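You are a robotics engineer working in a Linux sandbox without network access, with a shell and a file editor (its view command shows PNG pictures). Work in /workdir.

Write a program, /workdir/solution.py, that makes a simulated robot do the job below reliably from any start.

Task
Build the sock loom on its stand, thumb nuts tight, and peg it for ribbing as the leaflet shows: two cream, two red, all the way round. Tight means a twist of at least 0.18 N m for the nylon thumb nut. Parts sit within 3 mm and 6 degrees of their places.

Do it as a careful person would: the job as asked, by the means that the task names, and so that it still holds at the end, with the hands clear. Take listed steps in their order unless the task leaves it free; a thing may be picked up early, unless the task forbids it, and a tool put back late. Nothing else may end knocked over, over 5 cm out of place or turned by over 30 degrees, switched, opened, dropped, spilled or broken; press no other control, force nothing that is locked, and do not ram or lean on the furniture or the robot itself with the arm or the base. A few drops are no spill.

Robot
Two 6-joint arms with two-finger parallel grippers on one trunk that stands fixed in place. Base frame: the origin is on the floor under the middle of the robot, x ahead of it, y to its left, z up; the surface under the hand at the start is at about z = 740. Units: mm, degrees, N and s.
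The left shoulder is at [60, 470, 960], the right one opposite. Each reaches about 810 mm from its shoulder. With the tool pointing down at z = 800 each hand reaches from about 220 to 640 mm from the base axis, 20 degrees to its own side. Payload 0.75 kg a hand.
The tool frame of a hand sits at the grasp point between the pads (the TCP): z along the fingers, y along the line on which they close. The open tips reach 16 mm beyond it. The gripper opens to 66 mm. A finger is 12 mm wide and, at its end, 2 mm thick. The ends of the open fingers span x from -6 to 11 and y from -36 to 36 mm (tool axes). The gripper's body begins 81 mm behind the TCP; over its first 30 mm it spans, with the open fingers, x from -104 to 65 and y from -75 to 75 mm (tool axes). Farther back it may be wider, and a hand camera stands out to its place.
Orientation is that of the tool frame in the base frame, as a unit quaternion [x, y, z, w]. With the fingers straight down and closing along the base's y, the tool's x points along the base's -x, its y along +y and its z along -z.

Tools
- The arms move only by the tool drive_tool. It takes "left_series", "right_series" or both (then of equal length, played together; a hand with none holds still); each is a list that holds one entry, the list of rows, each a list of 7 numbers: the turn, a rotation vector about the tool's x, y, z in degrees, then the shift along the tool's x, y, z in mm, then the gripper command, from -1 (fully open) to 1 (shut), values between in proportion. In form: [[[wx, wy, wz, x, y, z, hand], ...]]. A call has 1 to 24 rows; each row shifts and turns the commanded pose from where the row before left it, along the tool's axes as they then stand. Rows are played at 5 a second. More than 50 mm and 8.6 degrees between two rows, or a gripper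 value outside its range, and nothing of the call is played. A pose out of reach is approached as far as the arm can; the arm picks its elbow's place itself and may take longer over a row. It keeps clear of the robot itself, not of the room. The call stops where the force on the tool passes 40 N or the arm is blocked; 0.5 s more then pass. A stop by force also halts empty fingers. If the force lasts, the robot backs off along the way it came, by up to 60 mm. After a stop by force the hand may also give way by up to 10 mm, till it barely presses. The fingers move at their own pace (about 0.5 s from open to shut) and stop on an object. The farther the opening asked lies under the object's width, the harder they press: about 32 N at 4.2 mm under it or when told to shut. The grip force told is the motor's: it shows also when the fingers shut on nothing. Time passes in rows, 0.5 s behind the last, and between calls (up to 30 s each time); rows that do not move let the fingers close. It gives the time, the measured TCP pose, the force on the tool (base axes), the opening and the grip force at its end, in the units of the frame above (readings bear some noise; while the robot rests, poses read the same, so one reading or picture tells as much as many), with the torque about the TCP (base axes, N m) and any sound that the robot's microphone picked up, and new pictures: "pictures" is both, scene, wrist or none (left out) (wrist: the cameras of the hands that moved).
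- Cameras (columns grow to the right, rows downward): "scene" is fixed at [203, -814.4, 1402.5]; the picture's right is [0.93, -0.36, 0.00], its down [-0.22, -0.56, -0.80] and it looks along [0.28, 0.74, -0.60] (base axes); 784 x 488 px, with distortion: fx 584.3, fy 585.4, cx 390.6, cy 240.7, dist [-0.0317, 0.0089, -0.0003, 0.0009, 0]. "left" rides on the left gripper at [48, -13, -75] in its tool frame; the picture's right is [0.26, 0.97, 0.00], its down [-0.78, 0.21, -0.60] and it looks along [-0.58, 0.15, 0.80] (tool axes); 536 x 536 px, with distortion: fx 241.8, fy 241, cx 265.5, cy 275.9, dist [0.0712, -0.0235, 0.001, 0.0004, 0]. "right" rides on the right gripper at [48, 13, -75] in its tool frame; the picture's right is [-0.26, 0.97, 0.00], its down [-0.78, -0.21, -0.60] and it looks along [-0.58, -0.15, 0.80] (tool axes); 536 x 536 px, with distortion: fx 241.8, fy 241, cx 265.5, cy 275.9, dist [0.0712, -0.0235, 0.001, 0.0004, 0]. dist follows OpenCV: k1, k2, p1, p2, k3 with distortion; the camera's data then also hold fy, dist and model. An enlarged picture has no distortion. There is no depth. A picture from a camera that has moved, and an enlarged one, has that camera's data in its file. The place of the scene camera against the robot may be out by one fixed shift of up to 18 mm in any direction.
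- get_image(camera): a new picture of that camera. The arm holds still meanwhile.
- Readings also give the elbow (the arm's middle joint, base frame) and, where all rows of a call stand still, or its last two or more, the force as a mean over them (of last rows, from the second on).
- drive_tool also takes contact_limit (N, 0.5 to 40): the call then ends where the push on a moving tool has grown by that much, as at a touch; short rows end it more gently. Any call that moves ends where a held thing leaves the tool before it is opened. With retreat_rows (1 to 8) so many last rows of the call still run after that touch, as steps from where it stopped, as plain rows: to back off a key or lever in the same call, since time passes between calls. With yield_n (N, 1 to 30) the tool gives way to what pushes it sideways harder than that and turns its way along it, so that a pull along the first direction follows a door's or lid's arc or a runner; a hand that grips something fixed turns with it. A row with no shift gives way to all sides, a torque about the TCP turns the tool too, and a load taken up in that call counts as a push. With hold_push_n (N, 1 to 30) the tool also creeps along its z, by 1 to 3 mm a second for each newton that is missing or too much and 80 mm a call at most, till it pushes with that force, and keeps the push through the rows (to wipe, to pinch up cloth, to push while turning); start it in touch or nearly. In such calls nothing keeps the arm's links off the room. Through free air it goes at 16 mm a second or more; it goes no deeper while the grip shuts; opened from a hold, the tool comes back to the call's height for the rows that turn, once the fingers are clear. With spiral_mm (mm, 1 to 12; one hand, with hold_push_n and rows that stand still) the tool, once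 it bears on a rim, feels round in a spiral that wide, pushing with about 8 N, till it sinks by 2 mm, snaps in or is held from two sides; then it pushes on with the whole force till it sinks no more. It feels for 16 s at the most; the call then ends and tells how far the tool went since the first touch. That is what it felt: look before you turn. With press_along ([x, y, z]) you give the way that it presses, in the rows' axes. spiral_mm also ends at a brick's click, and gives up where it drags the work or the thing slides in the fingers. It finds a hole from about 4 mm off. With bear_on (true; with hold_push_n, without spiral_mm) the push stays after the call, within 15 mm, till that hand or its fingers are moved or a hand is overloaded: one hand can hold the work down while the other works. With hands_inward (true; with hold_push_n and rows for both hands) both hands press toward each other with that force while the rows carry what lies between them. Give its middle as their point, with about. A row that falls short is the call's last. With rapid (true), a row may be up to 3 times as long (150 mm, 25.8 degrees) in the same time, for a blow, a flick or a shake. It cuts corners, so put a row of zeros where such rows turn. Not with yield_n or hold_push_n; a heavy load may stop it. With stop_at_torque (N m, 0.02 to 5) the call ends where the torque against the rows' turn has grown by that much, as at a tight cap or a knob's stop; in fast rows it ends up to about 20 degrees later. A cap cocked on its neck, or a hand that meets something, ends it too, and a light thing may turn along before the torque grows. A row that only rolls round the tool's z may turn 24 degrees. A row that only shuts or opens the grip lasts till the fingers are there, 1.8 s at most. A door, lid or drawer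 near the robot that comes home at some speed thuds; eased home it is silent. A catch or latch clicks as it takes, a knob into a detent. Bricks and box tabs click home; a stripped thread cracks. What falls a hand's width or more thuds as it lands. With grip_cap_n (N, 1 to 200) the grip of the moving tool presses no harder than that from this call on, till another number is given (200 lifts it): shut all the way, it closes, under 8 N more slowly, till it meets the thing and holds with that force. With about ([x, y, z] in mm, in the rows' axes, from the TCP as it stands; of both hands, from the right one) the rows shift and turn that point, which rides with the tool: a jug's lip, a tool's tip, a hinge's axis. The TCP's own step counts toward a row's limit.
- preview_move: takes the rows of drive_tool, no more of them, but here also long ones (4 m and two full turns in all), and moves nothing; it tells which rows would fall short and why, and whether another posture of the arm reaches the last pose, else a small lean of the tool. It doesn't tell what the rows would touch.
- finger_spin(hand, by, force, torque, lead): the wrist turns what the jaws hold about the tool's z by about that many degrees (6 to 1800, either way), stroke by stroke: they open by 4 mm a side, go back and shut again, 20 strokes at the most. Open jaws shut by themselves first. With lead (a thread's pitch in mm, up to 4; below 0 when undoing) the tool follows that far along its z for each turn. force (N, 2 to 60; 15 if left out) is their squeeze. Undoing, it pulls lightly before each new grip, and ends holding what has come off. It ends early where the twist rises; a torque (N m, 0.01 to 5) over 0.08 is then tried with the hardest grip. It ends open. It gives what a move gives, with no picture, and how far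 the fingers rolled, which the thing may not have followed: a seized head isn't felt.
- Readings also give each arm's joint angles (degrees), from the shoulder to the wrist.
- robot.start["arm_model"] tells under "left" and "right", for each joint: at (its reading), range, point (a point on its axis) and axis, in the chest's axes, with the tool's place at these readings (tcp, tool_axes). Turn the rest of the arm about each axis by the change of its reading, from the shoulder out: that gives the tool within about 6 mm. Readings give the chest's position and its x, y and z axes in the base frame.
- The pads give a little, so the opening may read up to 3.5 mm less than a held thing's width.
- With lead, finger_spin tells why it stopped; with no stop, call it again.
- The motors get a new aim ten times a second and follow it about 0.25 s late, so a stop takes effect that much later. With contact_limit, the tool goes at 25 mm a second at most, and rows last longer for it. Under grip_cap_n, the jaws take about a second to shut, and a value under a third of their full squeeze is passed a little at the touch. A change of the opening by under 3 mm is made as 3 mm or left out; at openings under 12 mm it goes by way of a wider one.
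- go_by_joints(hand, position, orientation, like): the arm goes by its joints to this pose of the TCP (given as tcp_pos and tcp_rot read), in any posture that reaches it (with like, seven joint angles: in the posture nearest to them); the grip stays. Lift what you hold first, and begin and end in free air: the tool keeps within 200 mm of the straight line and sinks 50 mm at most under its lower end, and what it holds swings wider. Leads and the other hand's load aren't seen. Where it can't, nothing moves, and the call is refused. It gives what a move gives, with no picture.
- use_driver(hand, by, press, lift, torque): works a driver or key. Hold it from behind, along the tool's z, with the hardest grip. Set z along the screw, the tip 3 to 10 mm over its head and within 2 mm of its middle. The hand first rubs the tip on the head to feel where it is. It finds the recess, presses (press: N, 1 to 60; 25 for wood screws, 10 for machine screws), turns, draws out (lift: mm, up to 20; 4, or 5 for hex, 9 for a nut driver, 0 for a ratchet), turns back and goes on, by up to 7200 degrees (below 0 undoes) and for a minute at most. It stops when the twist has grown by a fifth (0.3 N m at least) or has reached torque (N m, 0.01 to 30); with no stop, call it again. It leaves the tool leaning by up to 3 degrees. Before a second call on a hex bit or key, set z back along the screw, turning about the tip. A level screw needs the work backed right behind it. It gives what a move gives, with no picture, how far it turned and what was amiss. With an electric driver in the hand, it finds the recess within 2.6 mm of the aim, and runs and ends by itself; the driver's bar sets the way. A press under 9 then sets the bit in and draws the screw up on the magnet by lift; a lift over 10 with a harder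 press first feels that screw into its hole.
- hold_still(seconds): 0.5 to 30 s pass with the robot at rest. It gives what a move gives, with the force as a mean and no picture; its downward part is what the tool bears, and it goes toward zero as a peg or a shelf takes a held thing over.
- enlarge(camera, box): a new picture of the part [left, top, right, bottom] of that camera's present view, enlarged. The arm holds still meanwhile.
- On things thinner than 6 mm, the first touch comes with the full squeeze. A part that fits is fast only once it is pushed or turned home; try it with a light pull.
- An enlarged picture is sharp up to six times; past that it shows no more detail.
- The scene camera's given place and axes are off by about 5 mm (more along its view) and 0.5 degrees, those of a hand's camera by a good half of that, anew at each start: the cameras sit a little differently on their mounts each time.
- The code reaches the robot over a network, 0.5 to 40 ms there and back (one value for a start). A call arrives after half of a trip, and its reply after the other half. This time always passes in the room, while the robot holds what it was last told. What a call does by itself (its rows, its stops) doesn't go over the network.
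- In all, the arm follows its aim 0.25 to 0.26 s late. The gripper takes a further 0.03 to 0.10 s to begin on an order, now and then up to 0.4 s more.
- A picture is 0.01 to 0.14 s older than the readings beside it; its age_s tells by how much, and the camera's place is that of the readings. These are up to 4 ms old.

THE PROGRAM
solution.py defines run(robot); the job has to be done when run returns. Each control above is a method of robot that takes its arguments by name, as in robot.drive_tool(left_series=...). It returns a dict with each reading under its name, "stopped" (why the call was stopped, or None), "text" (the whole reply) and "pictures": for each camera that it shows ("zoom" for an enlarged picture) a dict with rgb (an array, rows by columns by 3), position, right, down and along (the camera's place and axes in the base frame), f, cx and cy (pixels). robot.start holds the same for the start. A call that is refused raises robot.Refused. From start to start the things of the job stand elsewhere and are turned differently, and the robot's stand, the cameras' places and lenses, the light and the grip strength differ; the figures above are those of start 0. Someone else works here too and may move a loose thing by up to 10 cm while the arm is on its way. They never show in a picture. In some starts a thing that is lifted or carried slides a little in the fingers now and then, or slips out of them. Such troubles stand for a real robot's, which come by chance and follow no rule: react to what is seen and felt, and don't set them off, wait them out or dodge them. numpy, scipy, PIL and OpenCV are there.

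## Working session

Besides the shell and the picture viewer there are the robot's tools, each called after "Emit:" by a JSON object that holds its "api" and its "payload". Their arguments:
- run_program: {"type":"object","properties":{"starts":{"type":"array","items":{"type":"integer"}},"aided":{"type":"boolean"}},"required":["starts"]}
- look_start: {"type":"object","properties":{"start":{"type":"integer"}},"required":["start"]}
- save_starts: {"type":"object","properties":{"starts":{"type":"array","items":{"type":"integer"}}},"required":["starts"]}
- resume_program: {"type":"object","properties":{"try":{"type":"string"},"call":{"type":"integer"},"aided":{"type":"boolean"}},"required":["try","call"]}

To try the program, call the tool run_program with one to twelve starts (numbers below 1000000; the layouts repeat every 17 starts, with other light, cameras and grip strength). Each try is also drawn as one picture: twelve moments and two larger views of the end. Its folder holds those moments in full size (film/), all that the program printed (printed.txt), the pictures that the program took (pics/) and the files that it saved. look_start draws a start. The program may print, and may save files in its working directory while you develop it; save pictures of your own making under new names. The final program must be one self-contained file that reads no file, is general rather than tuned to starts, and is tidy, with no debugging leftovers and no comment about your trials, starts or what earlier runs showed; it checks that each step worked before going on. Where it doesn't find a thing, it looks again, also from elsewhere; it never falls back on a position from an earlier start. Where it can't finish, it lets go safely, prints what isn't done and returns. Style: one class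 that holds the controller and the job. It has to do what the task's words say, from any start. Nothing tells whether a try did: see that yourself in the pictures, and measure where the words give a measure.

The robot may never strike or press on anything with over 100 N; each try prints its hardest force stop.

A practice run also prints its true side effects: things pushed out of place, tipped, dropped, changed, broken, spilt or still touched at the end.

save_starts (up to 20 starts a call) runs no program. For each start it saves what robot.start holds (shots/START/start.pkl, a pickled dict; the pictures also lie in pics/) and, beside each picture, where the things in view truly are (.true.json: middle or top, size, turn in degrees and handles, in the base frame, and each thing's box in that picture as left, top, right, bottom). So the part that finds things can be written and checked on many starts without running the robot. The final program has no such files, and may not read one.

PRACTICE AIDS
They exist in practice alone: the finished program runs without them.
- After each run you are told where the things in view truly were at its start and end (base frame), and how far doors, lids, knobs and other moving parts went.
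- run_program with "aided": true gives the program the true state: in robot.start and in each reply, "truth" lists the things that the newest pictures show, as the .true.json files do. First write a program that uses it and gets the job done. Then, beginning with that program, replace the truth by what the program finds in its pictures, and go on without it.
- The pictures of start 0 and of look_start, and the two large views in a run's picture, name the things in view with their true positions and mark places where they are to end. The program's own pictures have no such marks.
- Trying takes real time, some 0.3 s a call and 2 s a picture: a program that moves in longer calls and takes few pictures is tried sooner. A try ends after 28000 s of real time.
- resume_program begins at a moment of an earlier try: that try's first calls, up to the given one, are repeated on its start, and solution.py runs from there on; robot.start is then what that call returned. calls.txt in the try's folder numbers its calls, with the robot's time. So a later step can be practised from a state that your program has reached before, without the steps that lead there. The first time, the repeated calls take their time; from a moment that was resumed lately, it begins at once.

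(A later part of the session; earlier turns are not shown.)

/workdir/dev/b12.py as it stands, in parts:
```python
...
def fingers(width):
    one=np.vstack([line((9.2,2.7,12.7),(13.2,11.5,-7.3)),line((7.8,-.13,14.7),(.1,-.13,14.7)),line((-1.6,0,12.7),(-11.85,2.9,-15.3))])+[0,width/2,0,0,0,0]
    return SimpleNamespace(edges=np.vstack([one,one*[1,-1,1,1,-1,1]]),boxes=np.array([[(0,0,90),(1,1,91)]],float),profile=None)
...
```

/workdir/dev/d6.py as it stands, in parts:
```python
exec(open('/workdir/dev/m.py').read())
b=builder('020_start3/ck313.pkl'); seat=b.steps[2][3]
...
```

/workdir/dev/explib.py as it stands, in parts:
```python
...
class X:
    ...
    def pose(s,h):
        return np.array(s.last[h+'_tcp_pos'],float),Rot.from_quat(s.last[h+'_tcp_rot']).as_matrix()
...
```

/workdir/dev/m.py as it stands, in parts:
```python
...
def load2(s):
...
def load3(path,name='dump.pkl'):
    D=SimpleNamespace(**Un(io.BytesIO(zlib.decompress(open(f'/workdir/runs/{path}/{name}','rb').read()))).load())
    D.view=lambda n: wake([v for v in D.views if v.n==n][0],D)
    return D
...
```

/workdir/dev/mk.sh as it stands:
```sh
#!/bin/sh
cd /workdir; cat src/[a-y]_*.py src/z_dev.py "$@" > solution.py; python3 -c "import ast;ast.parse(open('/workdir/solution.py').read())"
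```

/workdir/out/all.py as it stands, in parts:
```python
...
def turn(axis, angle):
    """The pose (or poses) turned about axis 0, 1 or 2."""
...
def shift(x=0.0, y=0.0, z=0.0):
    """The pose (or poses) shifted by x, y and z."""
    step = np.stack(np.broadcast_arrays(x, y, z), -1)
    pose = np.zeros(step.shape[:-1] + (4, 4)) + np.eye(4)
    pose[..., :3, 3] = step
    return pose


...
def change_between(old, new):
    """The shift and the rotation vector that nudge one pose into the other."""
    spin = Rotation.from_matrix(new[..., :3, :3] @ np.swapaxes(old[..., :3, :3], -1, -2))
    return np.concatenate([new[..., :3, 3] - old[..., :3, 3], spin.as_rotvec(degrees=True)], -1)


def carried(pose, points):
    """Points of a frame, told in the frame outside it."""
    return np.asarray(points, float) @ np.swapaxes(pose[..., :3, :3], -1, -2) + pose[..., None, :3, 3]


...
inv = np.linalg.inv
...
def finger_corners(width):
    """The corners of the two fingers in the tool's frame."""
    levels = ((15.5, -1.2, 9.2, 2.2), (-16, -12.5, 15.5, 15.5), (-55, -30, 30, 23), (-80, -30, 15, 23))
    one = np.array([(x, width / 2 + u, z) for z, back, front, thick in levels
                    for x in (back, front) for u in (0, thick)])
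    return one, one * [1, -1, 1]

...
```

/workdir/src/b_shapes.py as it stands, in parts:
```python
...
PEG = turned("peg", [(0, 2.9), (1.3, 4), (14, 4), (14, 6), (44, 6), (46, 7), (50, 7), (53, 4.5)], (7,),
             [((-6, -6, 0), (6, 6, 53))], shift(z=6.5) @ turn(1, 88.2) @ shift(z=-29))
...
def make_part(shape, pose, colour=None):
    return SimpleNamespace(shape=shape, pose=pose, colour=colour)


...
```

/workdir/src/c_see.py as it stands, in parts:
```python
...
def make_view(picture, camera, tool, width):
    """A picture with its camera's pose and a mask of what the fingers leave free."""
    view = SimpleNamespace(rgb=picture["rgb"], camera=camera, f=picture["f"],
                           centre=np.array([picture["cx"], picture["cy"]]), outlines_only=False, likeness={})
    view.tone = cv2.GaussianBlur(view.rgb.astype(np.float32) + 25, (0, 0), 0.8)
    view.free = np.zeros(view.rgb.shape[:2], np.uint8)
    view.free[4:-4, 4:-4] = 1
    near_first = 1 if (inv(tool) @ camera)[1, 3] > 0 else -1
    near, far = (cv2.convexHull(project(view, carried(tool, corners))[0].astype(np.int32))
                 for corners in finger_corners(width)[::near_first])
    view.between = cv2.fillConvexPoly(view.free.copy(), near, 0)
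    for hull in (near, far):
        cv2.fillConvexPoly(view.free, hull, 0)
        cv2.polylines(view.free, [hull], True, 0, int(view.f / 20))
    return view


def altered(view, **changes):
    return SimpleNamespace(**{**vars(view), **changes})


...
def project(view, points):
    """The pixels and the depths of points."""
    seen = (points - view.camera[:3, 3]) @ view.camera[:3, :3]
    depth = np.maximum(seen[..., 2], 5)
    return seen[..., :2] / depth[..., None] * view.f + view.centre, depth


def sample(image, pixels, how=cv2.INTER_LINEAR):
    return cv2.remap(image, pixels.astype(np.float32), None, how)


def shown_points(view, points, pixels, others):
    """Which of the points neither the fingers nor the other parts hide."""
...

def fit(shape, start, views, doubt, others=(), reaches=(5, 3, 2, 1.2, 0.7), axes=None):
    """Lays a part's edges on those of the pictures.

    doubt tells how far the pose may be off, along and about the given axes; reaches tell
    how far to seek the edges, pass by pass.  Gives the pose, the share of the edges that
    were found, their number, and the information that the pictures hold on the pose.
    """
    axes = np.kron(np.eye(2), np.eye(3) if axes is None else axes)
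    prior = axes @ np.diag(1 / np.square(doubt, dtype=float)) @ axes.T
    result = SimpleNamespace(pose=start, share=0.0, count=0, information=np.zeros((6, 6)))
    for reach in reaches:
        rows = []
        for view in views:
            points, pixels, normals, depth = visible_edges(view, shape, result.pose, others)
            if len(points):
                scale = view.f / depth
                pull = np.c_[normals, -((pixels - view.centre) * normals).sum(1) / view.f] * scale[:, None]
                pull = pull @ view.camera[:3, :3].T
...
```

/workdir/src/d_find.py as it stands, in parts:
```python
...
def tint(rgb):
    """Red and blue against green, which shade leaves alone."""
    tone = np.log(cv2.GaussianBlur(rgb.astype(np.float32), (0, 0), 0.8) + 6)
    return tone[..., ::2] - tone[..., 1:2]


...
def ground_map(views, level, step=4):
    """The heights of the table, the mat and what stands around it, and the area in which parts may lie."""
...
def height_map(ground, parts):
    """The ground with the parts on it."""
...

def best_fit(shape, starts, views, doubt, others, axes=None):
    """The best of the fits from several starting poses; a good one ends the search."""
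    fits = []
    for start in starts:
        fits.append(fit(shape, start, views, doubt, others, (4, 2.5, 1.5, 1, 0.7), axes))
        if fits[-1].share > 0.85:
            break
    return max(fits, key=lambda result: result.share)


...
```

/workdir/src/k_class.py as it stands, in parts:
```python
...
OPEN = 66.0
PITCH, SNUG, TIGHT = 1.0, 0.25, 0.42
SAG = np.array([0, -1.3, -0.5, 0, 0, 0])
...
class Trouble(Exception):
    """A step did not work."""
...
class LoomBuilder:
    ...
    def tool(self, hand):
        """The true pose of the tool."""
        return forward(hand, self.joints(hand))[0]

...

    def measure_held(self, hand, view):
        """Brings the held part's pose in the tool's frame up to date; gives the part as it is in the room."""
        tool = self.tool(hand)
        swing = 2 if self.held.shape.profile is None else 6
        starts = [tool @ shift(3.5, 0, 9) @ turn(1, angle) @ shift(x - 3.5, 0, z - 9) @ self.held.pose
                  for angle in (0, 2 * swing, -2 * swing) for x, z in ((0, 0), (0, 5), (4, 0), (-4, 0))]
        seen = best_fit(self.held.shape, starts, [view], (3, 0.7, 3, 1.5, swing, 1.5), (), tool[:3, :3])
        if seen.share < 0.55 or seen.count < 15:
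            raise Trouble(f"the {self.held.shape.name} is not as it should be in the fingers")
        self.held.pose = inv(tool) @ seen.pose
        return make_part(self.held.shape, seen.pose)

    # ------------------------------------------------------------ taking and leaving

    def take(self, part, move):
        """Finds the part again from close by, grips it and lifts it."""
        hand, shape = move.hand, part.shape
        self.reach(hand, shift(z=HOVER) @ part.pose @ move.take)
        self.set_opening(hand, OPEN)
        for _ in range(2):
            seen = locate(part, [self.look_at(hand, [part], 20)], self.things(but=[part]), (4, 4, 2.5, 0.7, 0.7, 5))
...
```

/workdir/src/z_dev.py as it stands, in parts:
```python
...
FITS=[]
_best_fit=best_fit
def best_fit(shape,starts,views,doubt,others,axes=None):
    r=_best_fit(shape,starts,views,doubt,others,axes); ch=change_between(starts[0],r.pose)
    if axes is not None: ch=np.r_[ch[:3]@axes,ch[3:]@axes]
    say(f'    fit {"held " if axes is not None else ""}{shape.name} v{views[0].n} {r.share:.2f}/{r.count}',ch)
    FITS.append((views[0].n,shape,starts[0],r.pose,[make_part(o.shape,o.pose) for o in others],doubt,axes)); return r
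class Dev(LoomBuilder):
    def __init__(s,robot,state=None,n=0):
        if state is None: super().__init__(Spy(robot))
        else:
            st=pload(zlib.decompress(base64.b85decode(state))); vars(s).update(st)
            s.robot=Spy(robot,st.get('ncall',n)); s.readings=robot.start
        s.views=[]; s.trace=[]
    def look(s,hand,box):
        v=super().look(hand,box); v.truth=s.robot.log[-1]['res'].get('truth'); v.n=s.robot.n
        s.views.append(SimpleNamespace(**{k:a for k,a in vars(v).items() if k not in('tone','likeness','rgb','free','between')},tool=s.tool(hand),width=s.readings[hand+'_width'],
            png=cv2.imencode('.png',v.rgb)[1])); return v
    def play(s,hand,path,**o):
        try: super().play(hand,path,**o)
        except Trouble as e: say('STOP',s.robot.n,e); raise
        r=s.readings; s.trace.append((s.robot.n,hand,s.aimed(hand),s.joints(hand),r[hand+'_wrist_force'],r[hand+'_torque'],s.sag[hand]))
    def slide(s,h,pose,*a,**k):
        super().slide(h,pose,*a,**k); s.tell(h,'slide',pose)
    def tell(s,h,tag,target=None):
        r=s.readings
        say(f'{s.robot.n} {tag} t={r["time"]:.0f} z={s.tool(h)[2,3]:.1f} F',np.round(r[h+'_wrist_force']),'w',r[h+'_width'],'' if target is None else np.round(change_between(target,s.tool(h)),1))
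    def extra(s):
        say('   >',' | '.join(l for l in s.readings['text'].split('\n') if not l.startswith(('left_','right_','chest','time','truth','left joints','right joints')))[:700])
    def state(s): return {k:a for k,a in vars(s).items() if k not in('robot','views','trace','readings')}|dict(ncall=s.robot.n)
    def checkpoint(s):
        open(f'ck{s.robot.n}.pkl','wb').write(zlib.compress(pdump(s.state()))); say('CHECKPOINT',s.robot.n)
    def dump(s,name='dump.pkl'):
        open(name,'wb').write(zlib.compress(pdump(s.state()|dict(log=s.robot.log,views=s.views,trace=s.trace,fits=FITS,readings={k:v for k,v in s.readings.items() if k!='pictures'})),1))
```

View /workdir/out/a.png

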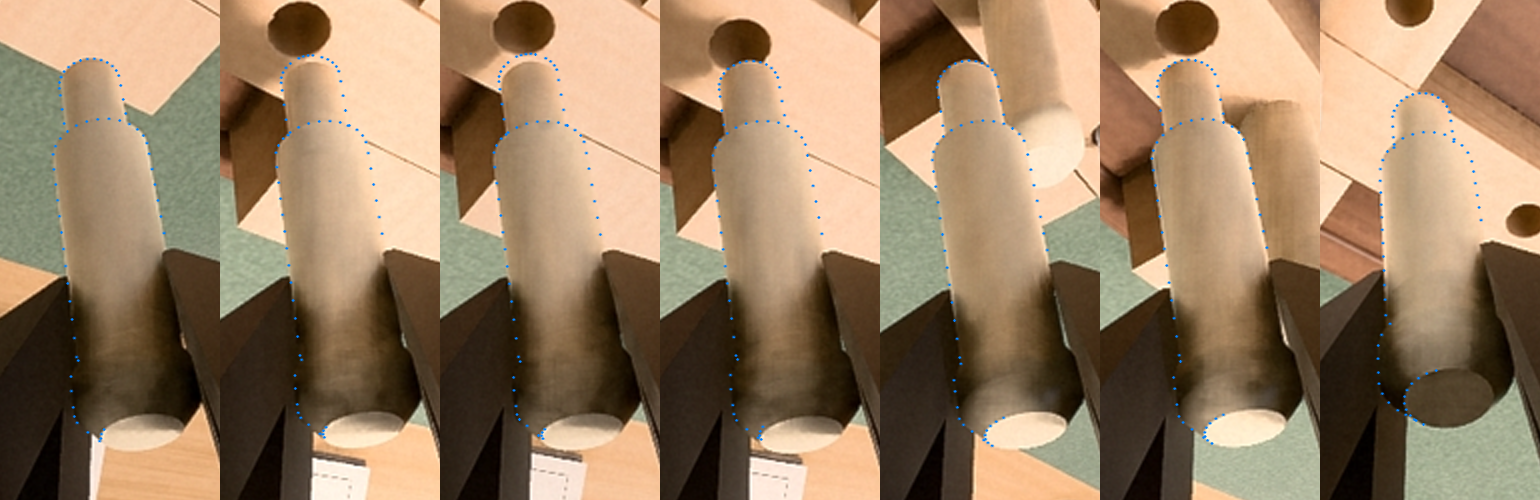

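```bash
cd /workdir; python3 - <<'E'
s=open('src/c_see.py').read()
i=s.index('    near_first = '); j=s.index('def altered')
s=s[:i]+'''    fingers = [project(view, carried(tool, corners))[0].astype(np.int32) for corners in finger_corners(width)]
    near = fingers[0 if (inv(tool) @ camera)[1, 3] > 0 else 1]
    view.between = cv2.fillConvexPoly(view.free.copy(), cv2.convexHull(near[:8]), 0)
    for hull in map(cv2.convexHull, fingers):
        cv2.fillConvexPoly(view.free, hull, 0)
        cv2.polylines(view.free, [hull], True, 0, int(view.f / 20))
    return view


'''+s[j:]
s=s.replace('''    """A picture with its camera's pose and a mask of what the fingers leave free."""''','''    """A picture with its camera's pose and masks of what the fingers leave free: beyond them, and between them."""''')
s=s.replace(", reaches=(5, 3, 2, 1.2, 0.7), axes=None):",", reaches=(5, 3, 2, 1.2, 0.7)):")
s=s.replace("along and about the given axes; reaches tell","along and about each axis; reaches tell")
s=s.replace('''    axes = np.kron(np.eye(2), np.eye(3) if axes is None else axes)
    prior = axes @ np.diag(1 / np.square(doubt, dtype=float)) @ axes.T
''','''    prior = np.diag(1 / np.square(doubt, dtype=float))
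''')
open('src/c_see.py','w').write(s)
s=open('src/d_find.py').read()
s=s.replace("others, axes=None):","others=()):").replace("0.7), axes))","0.7)))")
open('src/d_find.py','w').write(s)
s=open('src/z_dev.py').read()
i=s.index('def best_fit'); j=s.index('class Dev')
s=s[:i]+'''def best_fit(shape,starts,views,doubt,others=()):
    r=_best_fit(shape,starts,views,doubt,others); ch=change_between(starts[0],r.pose); held=views[0].free is views[0].between
    say(f'    fit {"held " if held else ""}{shape.name} v{views[0].n} {r.share:.2f}/{r.count}',np.round(ch,1))
    T=views[0].toolpose if held else np.eye(4)
    FITS.append((views[0].n,shape,T@starts[0],T@r.pose,[make_part(o.shape,o.pose) for o in others],doubt,held or None)); return r
'''+s[j:]
s=s.replace("v.n=s.robot.n\n","v.n=s.robot.n; v.toolpose=s.tool(hand)\n")
open('src/z_dev.py','w').write(s)

s=open('src/k_class.py').read()
i=s.index('    def measure_held'); j=s.index('    # ------------------------------------------------------------ taking')
s=s[:i]+'''    def measure_held(self, hand, view):
        """Brings the held part's pose in the tool's frame up to date, from all views of it since it last slid."""
        held, view = self.held, altered(view, camera=self.mount[hand], free=view.between)
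        swing = 2 if held.shape.profile is None else 6
        starts = [shift(3.5, 0, 9) @ turn(1, angle * swing) @ shift(x - 3.5, 0, z - 9) @ held.pose
                  for angle in (0, 2, -2, 4, -4) for x, z in ((0, 0), (0, 5), (4, 0), (-4, 0))]
        doubt = (2, 0.7, 2, 1, swing / 2, 1)
        seen = best_fit(held.shape, starts, [view], doubt)
        (before, depth), (now, _) = (project(view, carried(pose, held.shape.boxes[0])) for pose in (held.pose, seen.pose))
        if seen.share > 0.6 and (np.linalg.norm(now - before, axis=1) * depth / view.f).max() > 1.5:
            held.pose, held.views = seen.pose, []
        held.views = held.views[-3:] + [view]
        seen = fit(held.shape, held.pose, held.views, doubt, reaches=(1.5, 1, 0.7, 0.5))
        say('    held', len(held.views), round(seen.share, 2), np.round(change_between(held.pose, seen.pose), 1))
        if seen.share < 0.45:
            raise Trouble(f"the {held.shape.name} is not as it should be in the fingers")
        held.pose = seen.pose

'''+s[j:]
s=s.replace("TIGHT = 1.0, 0.25, 0.42","TIGHT = 1.0, 0.25, 0.38")
open('src/k_class.py','w').write(s)
E
cat > dev/d7.py <<'E'
exec(open('/workdir/dev/m.py').read())
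say=print
D=load3('021_start3'); b=LoomBuilder.__new__(LoomBuilder); b.mount=D.mount
for f in D.fits:
    if f[6] is not None and f[1] is PEG:
        v=D.view(f[0])
        if f[0] in (552,594,615): start=inv(v.tool)@f[2]; b.held=make_part(PEG,start); b.held.views=[]
        b.measure_held('right',v); print(f[0],change_between(start,b.held.pose))
E
python3 dev/d7.py
cat > dev/d8.py <<'E'
exec(open('/workdir/dev/m.py').read())
for s in map(int,sys.argv[1:]):
    D=load2(s); V=D.V; z=D.stand.pose[2,3]+.7
    ground,area=ground_map(V,z); H=height_map(ground,D.parts); o=''
    for t in D.T:
        if t['name']=='knit peg':
            P=shift(*t['xy'],t['centre'][2]-26.5)
            if t['centre'][2]<760: continue
            body=carried(P,[(0,0,z) for z in range(20,51,3)]); A=[]
            for v in V:
                px=project(v,body)[0]; k=shown_points(v,body,px,D.parts)
                if len(k): A.append(np.c_[sample(tint(v.rgb),px[None])[0]-v.mat_tint,sample(v.tone,px[None])[0][:,1]][k])
            A=np.vstack(A); o+=' '+'%.2f,%.2f,%d'%tuple(np.median(A,0))+'(%.2f,%.2f)'%tuple(np.diff(np.percentile(A[:,:2],[20,80],axis=0),axis=0)[0]/2)
    W=[]
    for p in D.parts[1:4]:
        body=carried(p.pose,[(8,y,20) for y in range(-100,101,10)])
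        A=np.vstack([np.c_[sample(tint(v.rgb),px[None])[0]-v.mat_tint,sample(v.tone,px[None])[0][:,1]][shown_points(v,body,px,[])] for v in V for px in [project(v,body)[0]]]); W.append('%.2f,%.2f,%d'%tuple(np.median(A,0)))
    print(s,o,'| wood',*W[:2],V[-1].mat_tint)
E
python3 dev/d8.py 0 1 2 3 4 5 7 8 9 10 11 16
```

```text
    held 1 0.89 [-0. -0.  0. -0.  0.  0.]
552 [-1.72 -0.05 -1.03 -0.03 -0.62  0.02]
    held 2 0.86 [-0.  0.  0. -0.  0.  0.]
554 [-1.74 -0.04 -1.   -0.04 -0.61  0.02]
    held 3 0.84 [-0.  -0.   0.1 -0.   0.   0. ]
564 [-1.78 -0.05 -0.93 -0.05 -0.58  0.03]
    held 4 0.84 [ 0.  0. -0.  0. -0. -0.]
575 [-1.76 -0.03 -0.97 -0.05 -0.61  0.03]
    held 1 0.93 [-0.1 -0.7 -0.4  0.7  0.  -0.4]
594 [-0.08 -0.66 -0.42  0.72  0.03 -0.41]
    held 2 0.95 [-0.  -0.  -0.1  0.  -0.2 -0. ]
596 [-0.12 -0.67 -0.51  0.77 -0.17 -0.44]
    held 1 0.72 [-0.1 -0.3  0.1  0.2 -0.2 -0. ]
615 [-0.12 -0.27  0.14  0.17 -0.19 -0.04]
0  0.19,0.09,176(0.06,0.10) 0.21,0.11,177(0.01,0.03) 0.18,0.17,231(0.06,0.12) 0.18,0.13,224(0.03,0.03) 0.19,0.12,194(0.06,0.10) 0.14,0.18,222(0.02,0.02) | wood 0.41,-0.13,184 0.33,-0.01,207 [-0.12 -0.32]
1  0.23,0.00,176(0.07,0.13) 0.23,0.01,238(0.01,0.09) 0.23,0.01,266(0.00,0.00) 0.23,-0.03,183(0.01,0.02) 0.29,-0.09,165(0.05,0.09) 0.28,-0.08,169(0.06,0.08) | wood 0.42,-0.17,208 0.34,-0.08,235 [-0.23 -0.12]
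2  0.16,0.17,177(0.04,0.10) 0.15,0.17,165(0.03,0.04) 0.14,0.16,180(0.02,0.02) 0.14,0.17,171(0.02,0.02) 0.17,0.15,191(0.01,0.01) 0.14,0.18,178(0.02,0.05) | wood 0.41,-0.16,170 0.33,-0.03,198 [-0.11 -0.27]
3  0.20,0.02,236(0.01,0.02) 0.23,-0.05,155(0.02,0.05) 0.21,-0.00,186(0.02,0.03) 0.20,0.01,216(0.08,0.13) 0.21,-0.02,185(0.05,0.08) 0.21,-0.02,148(0.01,0.04) | wood 0.39,-0.16,195 0.32,-0.06,219 [-0.07 -0.2 ]
4  0.28,-0.04,136(0.03,0.04) 0.25,0.02,141(0.02,0.02) 0.28,-0.06,126(0.03,0.06) 0.25,0.00,122(0.02,0.06) 0.23,0.04,217(0.00,0.04) | wood 0.43,-0.16,165 0.36,-0.06,179 [-0.19 -0.17]
5  0.21,0.07,202(0.01,0.10) 0.22,0.04,175(0.03,0.07) 0.22,0.06,161(0.01,0.02) 0.22,0.05,228(0.01,0.02) 0.20,0.08,255(0.03,0.05) | wood 0.41,-0.15,183 0.34,-0.05,208 [-0.15 -0.23]
7  0.19,-0.01,200(0.02,0.05) 0.19,-0.02,204(0.03,0.07) 0.20,-0.01,200(0.05,0.07) 0.19,0.02,234(0.04,0.05) 0.19,0.00,221(0.02,0.03) 0.23,-0.02,176(0.04,0.06) | wood 0.36,-0.12,204 0.26,-0.03,225 [-0.06 -0.19]
8  0.21,0.03,154(0.01,0.01) 0.21,0.03,133(0.02,0.03) 0.21,0.02,141(0.02,0.02) 0.20,0.04,211(0.02,0.02) | wood 0.44,-0.25,119 0.33,-0.07,203 [-0.13 -0.15]
9  0.19,0.07,155(0.03,0.03) 0.20,0.01,164(0.02,0.05) 0.20,0.04,232(0.01,0.02) 0.19,0.07,221(0.02,0.03) 0.20,0.05,238(0.00,0.02) 0.21,0.04,142(0.01,0.02) | wood 0.41,-0.16,173 0.33,-0.05,205 [-0.11 -0.21]
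10  0.19,0.03,173(0.02,0.01) 0.22,0.02,229(0.01,0.02) 0.22,0.02,267(0.00,0.00) 0.22,-0.01,159(0.03,0.09) 0.22,0.01,175(0.01,0.02) 0.25,-0.05,154(0.05,0.10) | wood 0.41,-0.17,194 0.34,-0.07,219 [-0.2  -0.13]
11  0.18,0.12,189(0.02,0.02) 0.19,0.10,229(0.02,0.02) 0.19,0.11,180(0.05,0.09) 0.21,0.12,165(0.04,0.03) 0.19,0.13,229(0.01,0.03) | wood 0.40,-0.13,166 0.32,0.01,209 [-0.1  -0.29]
16  0.20,0.08,154(0.01,0.02) 0.22,0.04,171(0.02,0.16) 0.27,0.02,159(0.10,0.18) 0.22,0.06,232(0.01,0.04) 0.25,0.01,142(0.03,0.06) 0.22,0.08,228(0.01,0.05) | wood 0.41,-0.15,178 0.33,-0.01,222 [-0.16 -0.25]
```

```bash
cd /workdir; ls -la . src dev runs | head -120; wc -l src/*.py
```

```text
.:
total 144
drwxr-xr-x  9 agent agent   4096 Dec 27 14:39 .
drwxr-xr-x 22 root  root    4096 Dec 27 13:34 ..
drwxr-xr-x  2 agent agent   4096 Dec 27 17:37 dev
drwxr-xr-x  2 agent agent   4096 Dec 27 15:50 out
drwxr-xr-x  2 agent agent   4096 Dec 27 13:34 pics
drwxr-xr-x 41 agent agent   4096 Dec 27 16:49 runs
drwxr-xr-x 19 agent agent   4096 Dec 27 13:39 shots
-rw-r--r--  1 agent agent 102618 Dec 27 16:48 solution.py
drwxr-xr-x  2 agent agent   4096 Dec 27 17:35 src
drwxr-xr-x  3 agent agent   4096 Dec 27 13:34 start0

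dev:
total 312
drwxr-xr-x 2 agent agent  4096 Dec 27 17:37 .
drwxr-xr-x 9 agent agent  4096 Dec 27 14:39 ..
-rw-r--r-- 1 agent agent  1012 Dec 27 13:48 a1.py
-rw-r--r-- 1 agent agent   968 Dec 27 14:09 a10.py
-rw-r--r-- 1 agent agent  2518 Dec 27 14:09 a11.py
-rw-r--r-- 1 agent agent   524 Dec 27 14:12 a12.py
-rw-r--r-- 1 agent agent  1052 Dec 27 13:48 a2.py
-rw-r--r-- 1 agent agent   723 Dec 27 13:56 a3.py
-rw-r--r-- 1 agent agent  2421 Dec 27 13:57 a4.py
-rw-r--r-- 1 agent agent  1162 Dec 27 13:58 a5.py
-rw-r--r-- 1 agent agent  1138 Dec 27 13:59 a6.py
-rw-r--r-- 1 agent agent   285 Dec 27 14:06 a7.py
-rw-r--r-- 1 agent agent  1651 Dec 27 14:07 a8.py
-rw-r--r-- 1 agent agent   898 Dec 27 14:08 a9.py
-rw-r--r-- 1 agent agent   737 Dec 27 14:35 b1.py
-rw-r--r-- 1 agent agent   685 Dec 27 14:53 b10.py
-rw-r--r-- 1 agent agent   700 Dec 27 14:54 b11.py
-rw-r--r-- 1 agent agent  1938 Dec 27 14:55 b12.py
-rw-r--r-- 1 agent agent  2483 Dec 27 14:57 b13.py
-rw-r--r-- 1 agent agent  1175 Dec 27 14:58 b14.py
-rw-r--r-- 1 agent agent  1856 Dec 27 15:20 b15.py
-rw-r--r-- 1 agent agent   185 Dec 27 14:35 b2.py
-rw-r--r-- 1 agent agent   729 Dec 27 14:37 b3.py
-rw-r--r-- 1 agent agent   303 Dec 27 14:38 b4.py
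-rw-r--r-- 1 agent agent   815 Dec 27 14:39 b5.py
-rw-r--r-- 1 agent agent   660 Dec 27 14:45 b6.py
-rw-r--r-- 1 agent agent   768 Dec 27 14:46 b7.py
-rw-r--r-- 1 agent agent   515 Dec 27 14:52 b8.py
-rw-r--r-- 1 agent agent  1034 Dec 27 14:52 b9.py
-rw-r--r-- 1 agent agent   926 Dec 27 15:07 c1.py
-rw-r--r-- 1 agent agent   833 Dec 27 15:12 c2.py
-rw-r--r-- 1 agent agent  1464 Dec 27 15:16 c3.py
-rw-r--r-- 1 agent agent  1502 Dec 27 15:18 c4.py
-rw-r--r-- 1 agent agent   450 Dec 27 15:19 c5.py
-rw-r--r-- 1 agent agent  1727 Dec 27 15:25 c6.py
-rw-r--r-- 1 agent agent   727 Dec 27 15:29 c7.py
-rw-r--r-- 1 agent agent  1263 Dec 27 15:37 c8.py
-rw-r--r-- 1 agent agent  1170 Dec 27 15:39 c9.py
-rw-r--r-- 1 agent agent   452 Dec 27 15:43 d1.py
-rw-r--r-- 1 agent agent   102 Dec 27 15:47 d2.py
-rw-r--r-- 1 agent agent  1176 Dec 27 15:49 d3.py
-rw-r--r-- 1 agent agent   658 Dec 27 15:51 d4.py
-rw-r--r-- 1 agent agent   499 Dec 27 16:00 d5.py
-rw-r--r-- 1 agent agent   469 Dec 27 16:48 d6.py
-rw-r--r-- 1 agent agent   389 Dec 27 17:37 d7.py
-rw-r--r-- 1 agent agent  1143 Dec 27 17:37 d8.py
-rw-r--r-- 1 agent agent  1085 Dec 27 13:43 e1.py
-rw-r--r-- 1 agent agent  2206 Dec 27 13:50 e2.py
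-rw-r--r-- 1 agent agent  2488 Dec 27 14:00 e3.py
-rw-r--r-- 1 agent agent  1535 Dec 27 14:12 e4.py
-rw-r--r-- 1 agent agent  2366 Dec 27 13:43 explib.py
-rw-r--r-- 1 agent agent   145 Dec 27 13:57 h.py
-rw-r--r-- 1 agent agent  2659 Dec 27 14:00 kin.py
-rw-r--r-- 1 agent agent  3610 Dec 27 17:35 m.py
-rwxr-xr-x 1 agent agent   146 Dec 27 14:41 mk.sh
-rw-r--r-- 1 agent agent   834 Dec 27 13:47 mont.py
-rw-r--r-- 1 agent agent   531 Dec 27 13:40 montage.py
-rw-r--r-- 1 agent agent   135 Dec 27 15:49 sf.py
-rw-r--r-- 1 agent agent    84 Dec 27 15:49 st.py
-rw-r--r-- 1 agent agent 34878 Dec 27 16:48 state.py
-rw-r--r-- 1 agent agent   738 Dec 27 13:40 truth.py
-rw-r--r-- 1 agent agent 10886 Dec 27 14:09 vis.py
-rw-r--r-- 1 agent agent   284 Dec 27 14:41 x1.py
-rw-r--r-- 1 agent agent   716 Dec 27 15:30 x2.py
-rw-r--r-- 1 agent agent   803 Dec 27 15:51 x3.py
-rw-r--r-- 1 agent agent  1059 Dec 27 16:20 x4.py
-rw-r--r-- 1 agent agent  1402 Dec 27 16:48 x5.py
-rw-r--r-- 1 agent agent  2434 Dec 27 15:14 xl.py

runs:
total 164
drwxr-xr-x 41 agent agent 4096 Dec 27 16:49 .
drwxr-xr-x  9 agent agent 4096 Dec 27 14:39 ..
drwxr-xr-x  4 agent agent 4096 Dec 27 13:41 002_start13
drwxr-xr-x  3 agent agent 4096 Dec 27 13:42 003_start6
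drwxr-xr-x  4 agent agent 4096 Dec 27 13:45 004_start6
drwxr-xr-x  4 agent agent 4096 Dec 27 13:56 005_start0
drwxr-xr-x  4 agent agent 4096 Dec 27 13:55 005_start10
drwxr-xr-x  4 agent agent 4096 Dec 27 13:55 005_start6
drwxr-xr-x  4 agent agent 4096 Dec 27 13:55 005_start8
drwxr-xr-x  4 agent agent 4096 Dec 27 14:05 006_start10
drwxr-xr-x  4 agent agent 4096 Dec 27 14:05 006_start8
drwxr-xr-x  4 agent agent 4096 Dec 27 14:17 007_start0
drwxr-xr-x  4 agent agent 4096 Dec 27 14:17 007_start6
drwxr-xr-x  4 agent agent 4096 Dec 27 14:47 008_start0
drwxr-xr-x  4 agent agent 4096 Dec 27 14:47 008_start10
drwxr-xr-x  4 agent agent 4096 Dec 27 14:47 008_start16
drwxr-xr-x  4 agent agent 4096 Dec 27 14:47 008_start8
drwxr-xr-x  4 agent agent 4096 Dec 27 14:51 009_start0
drwxr-xr-x  4 agent agent 4096 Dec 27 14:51 009_start1
drwxr-xr-x  4 agent agent 4096 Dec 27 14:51 009_start10
drwxr-xr-x  4 agent agent 4096 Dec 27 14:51 009_start11
drwxr-xr-x  4 agent agent 4096 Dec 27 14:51 009_start16
drwxr-xr-x  4 agent agent 4096 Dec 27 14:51 009_start2
drwxr-xr-x  4 agent agent 4096 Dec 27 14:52 009_start3
drwxr-xr-x  4 agent agent 4096 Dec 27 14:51 009_start4
drwxr-xr-x  4 agent agent 4096 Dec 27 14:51 009_start5
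drwxr-xr-x  4 agent agent 4096 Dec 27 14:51 009_start7
drwxr-xr-x  4 agent agent 4096 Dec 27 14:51 009_start8
drwxr-xr-x  4 agent agent 4096 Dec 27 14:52 009_start9
drwxr-xr-x  3 agent agent 4096 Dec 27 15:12 010_start3
drwxr-xr-x  4 agent agent 4096 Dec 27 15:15 011_start3
drwxr-xr-x  4 agent agent 4096 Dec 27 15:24 012_start3
drwxr-xr-x  4 agent agent 4096 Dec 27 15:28 013_start3
  136 src/a_head.py
  119 src/b_shapes.py
  165 src/c_see.py
  197 src/d_find.py
  115 src/e_plan.py
  371 src/k_class.py
  103 src/l_job.py
   57 src/z_dev.py
 1263 total
```

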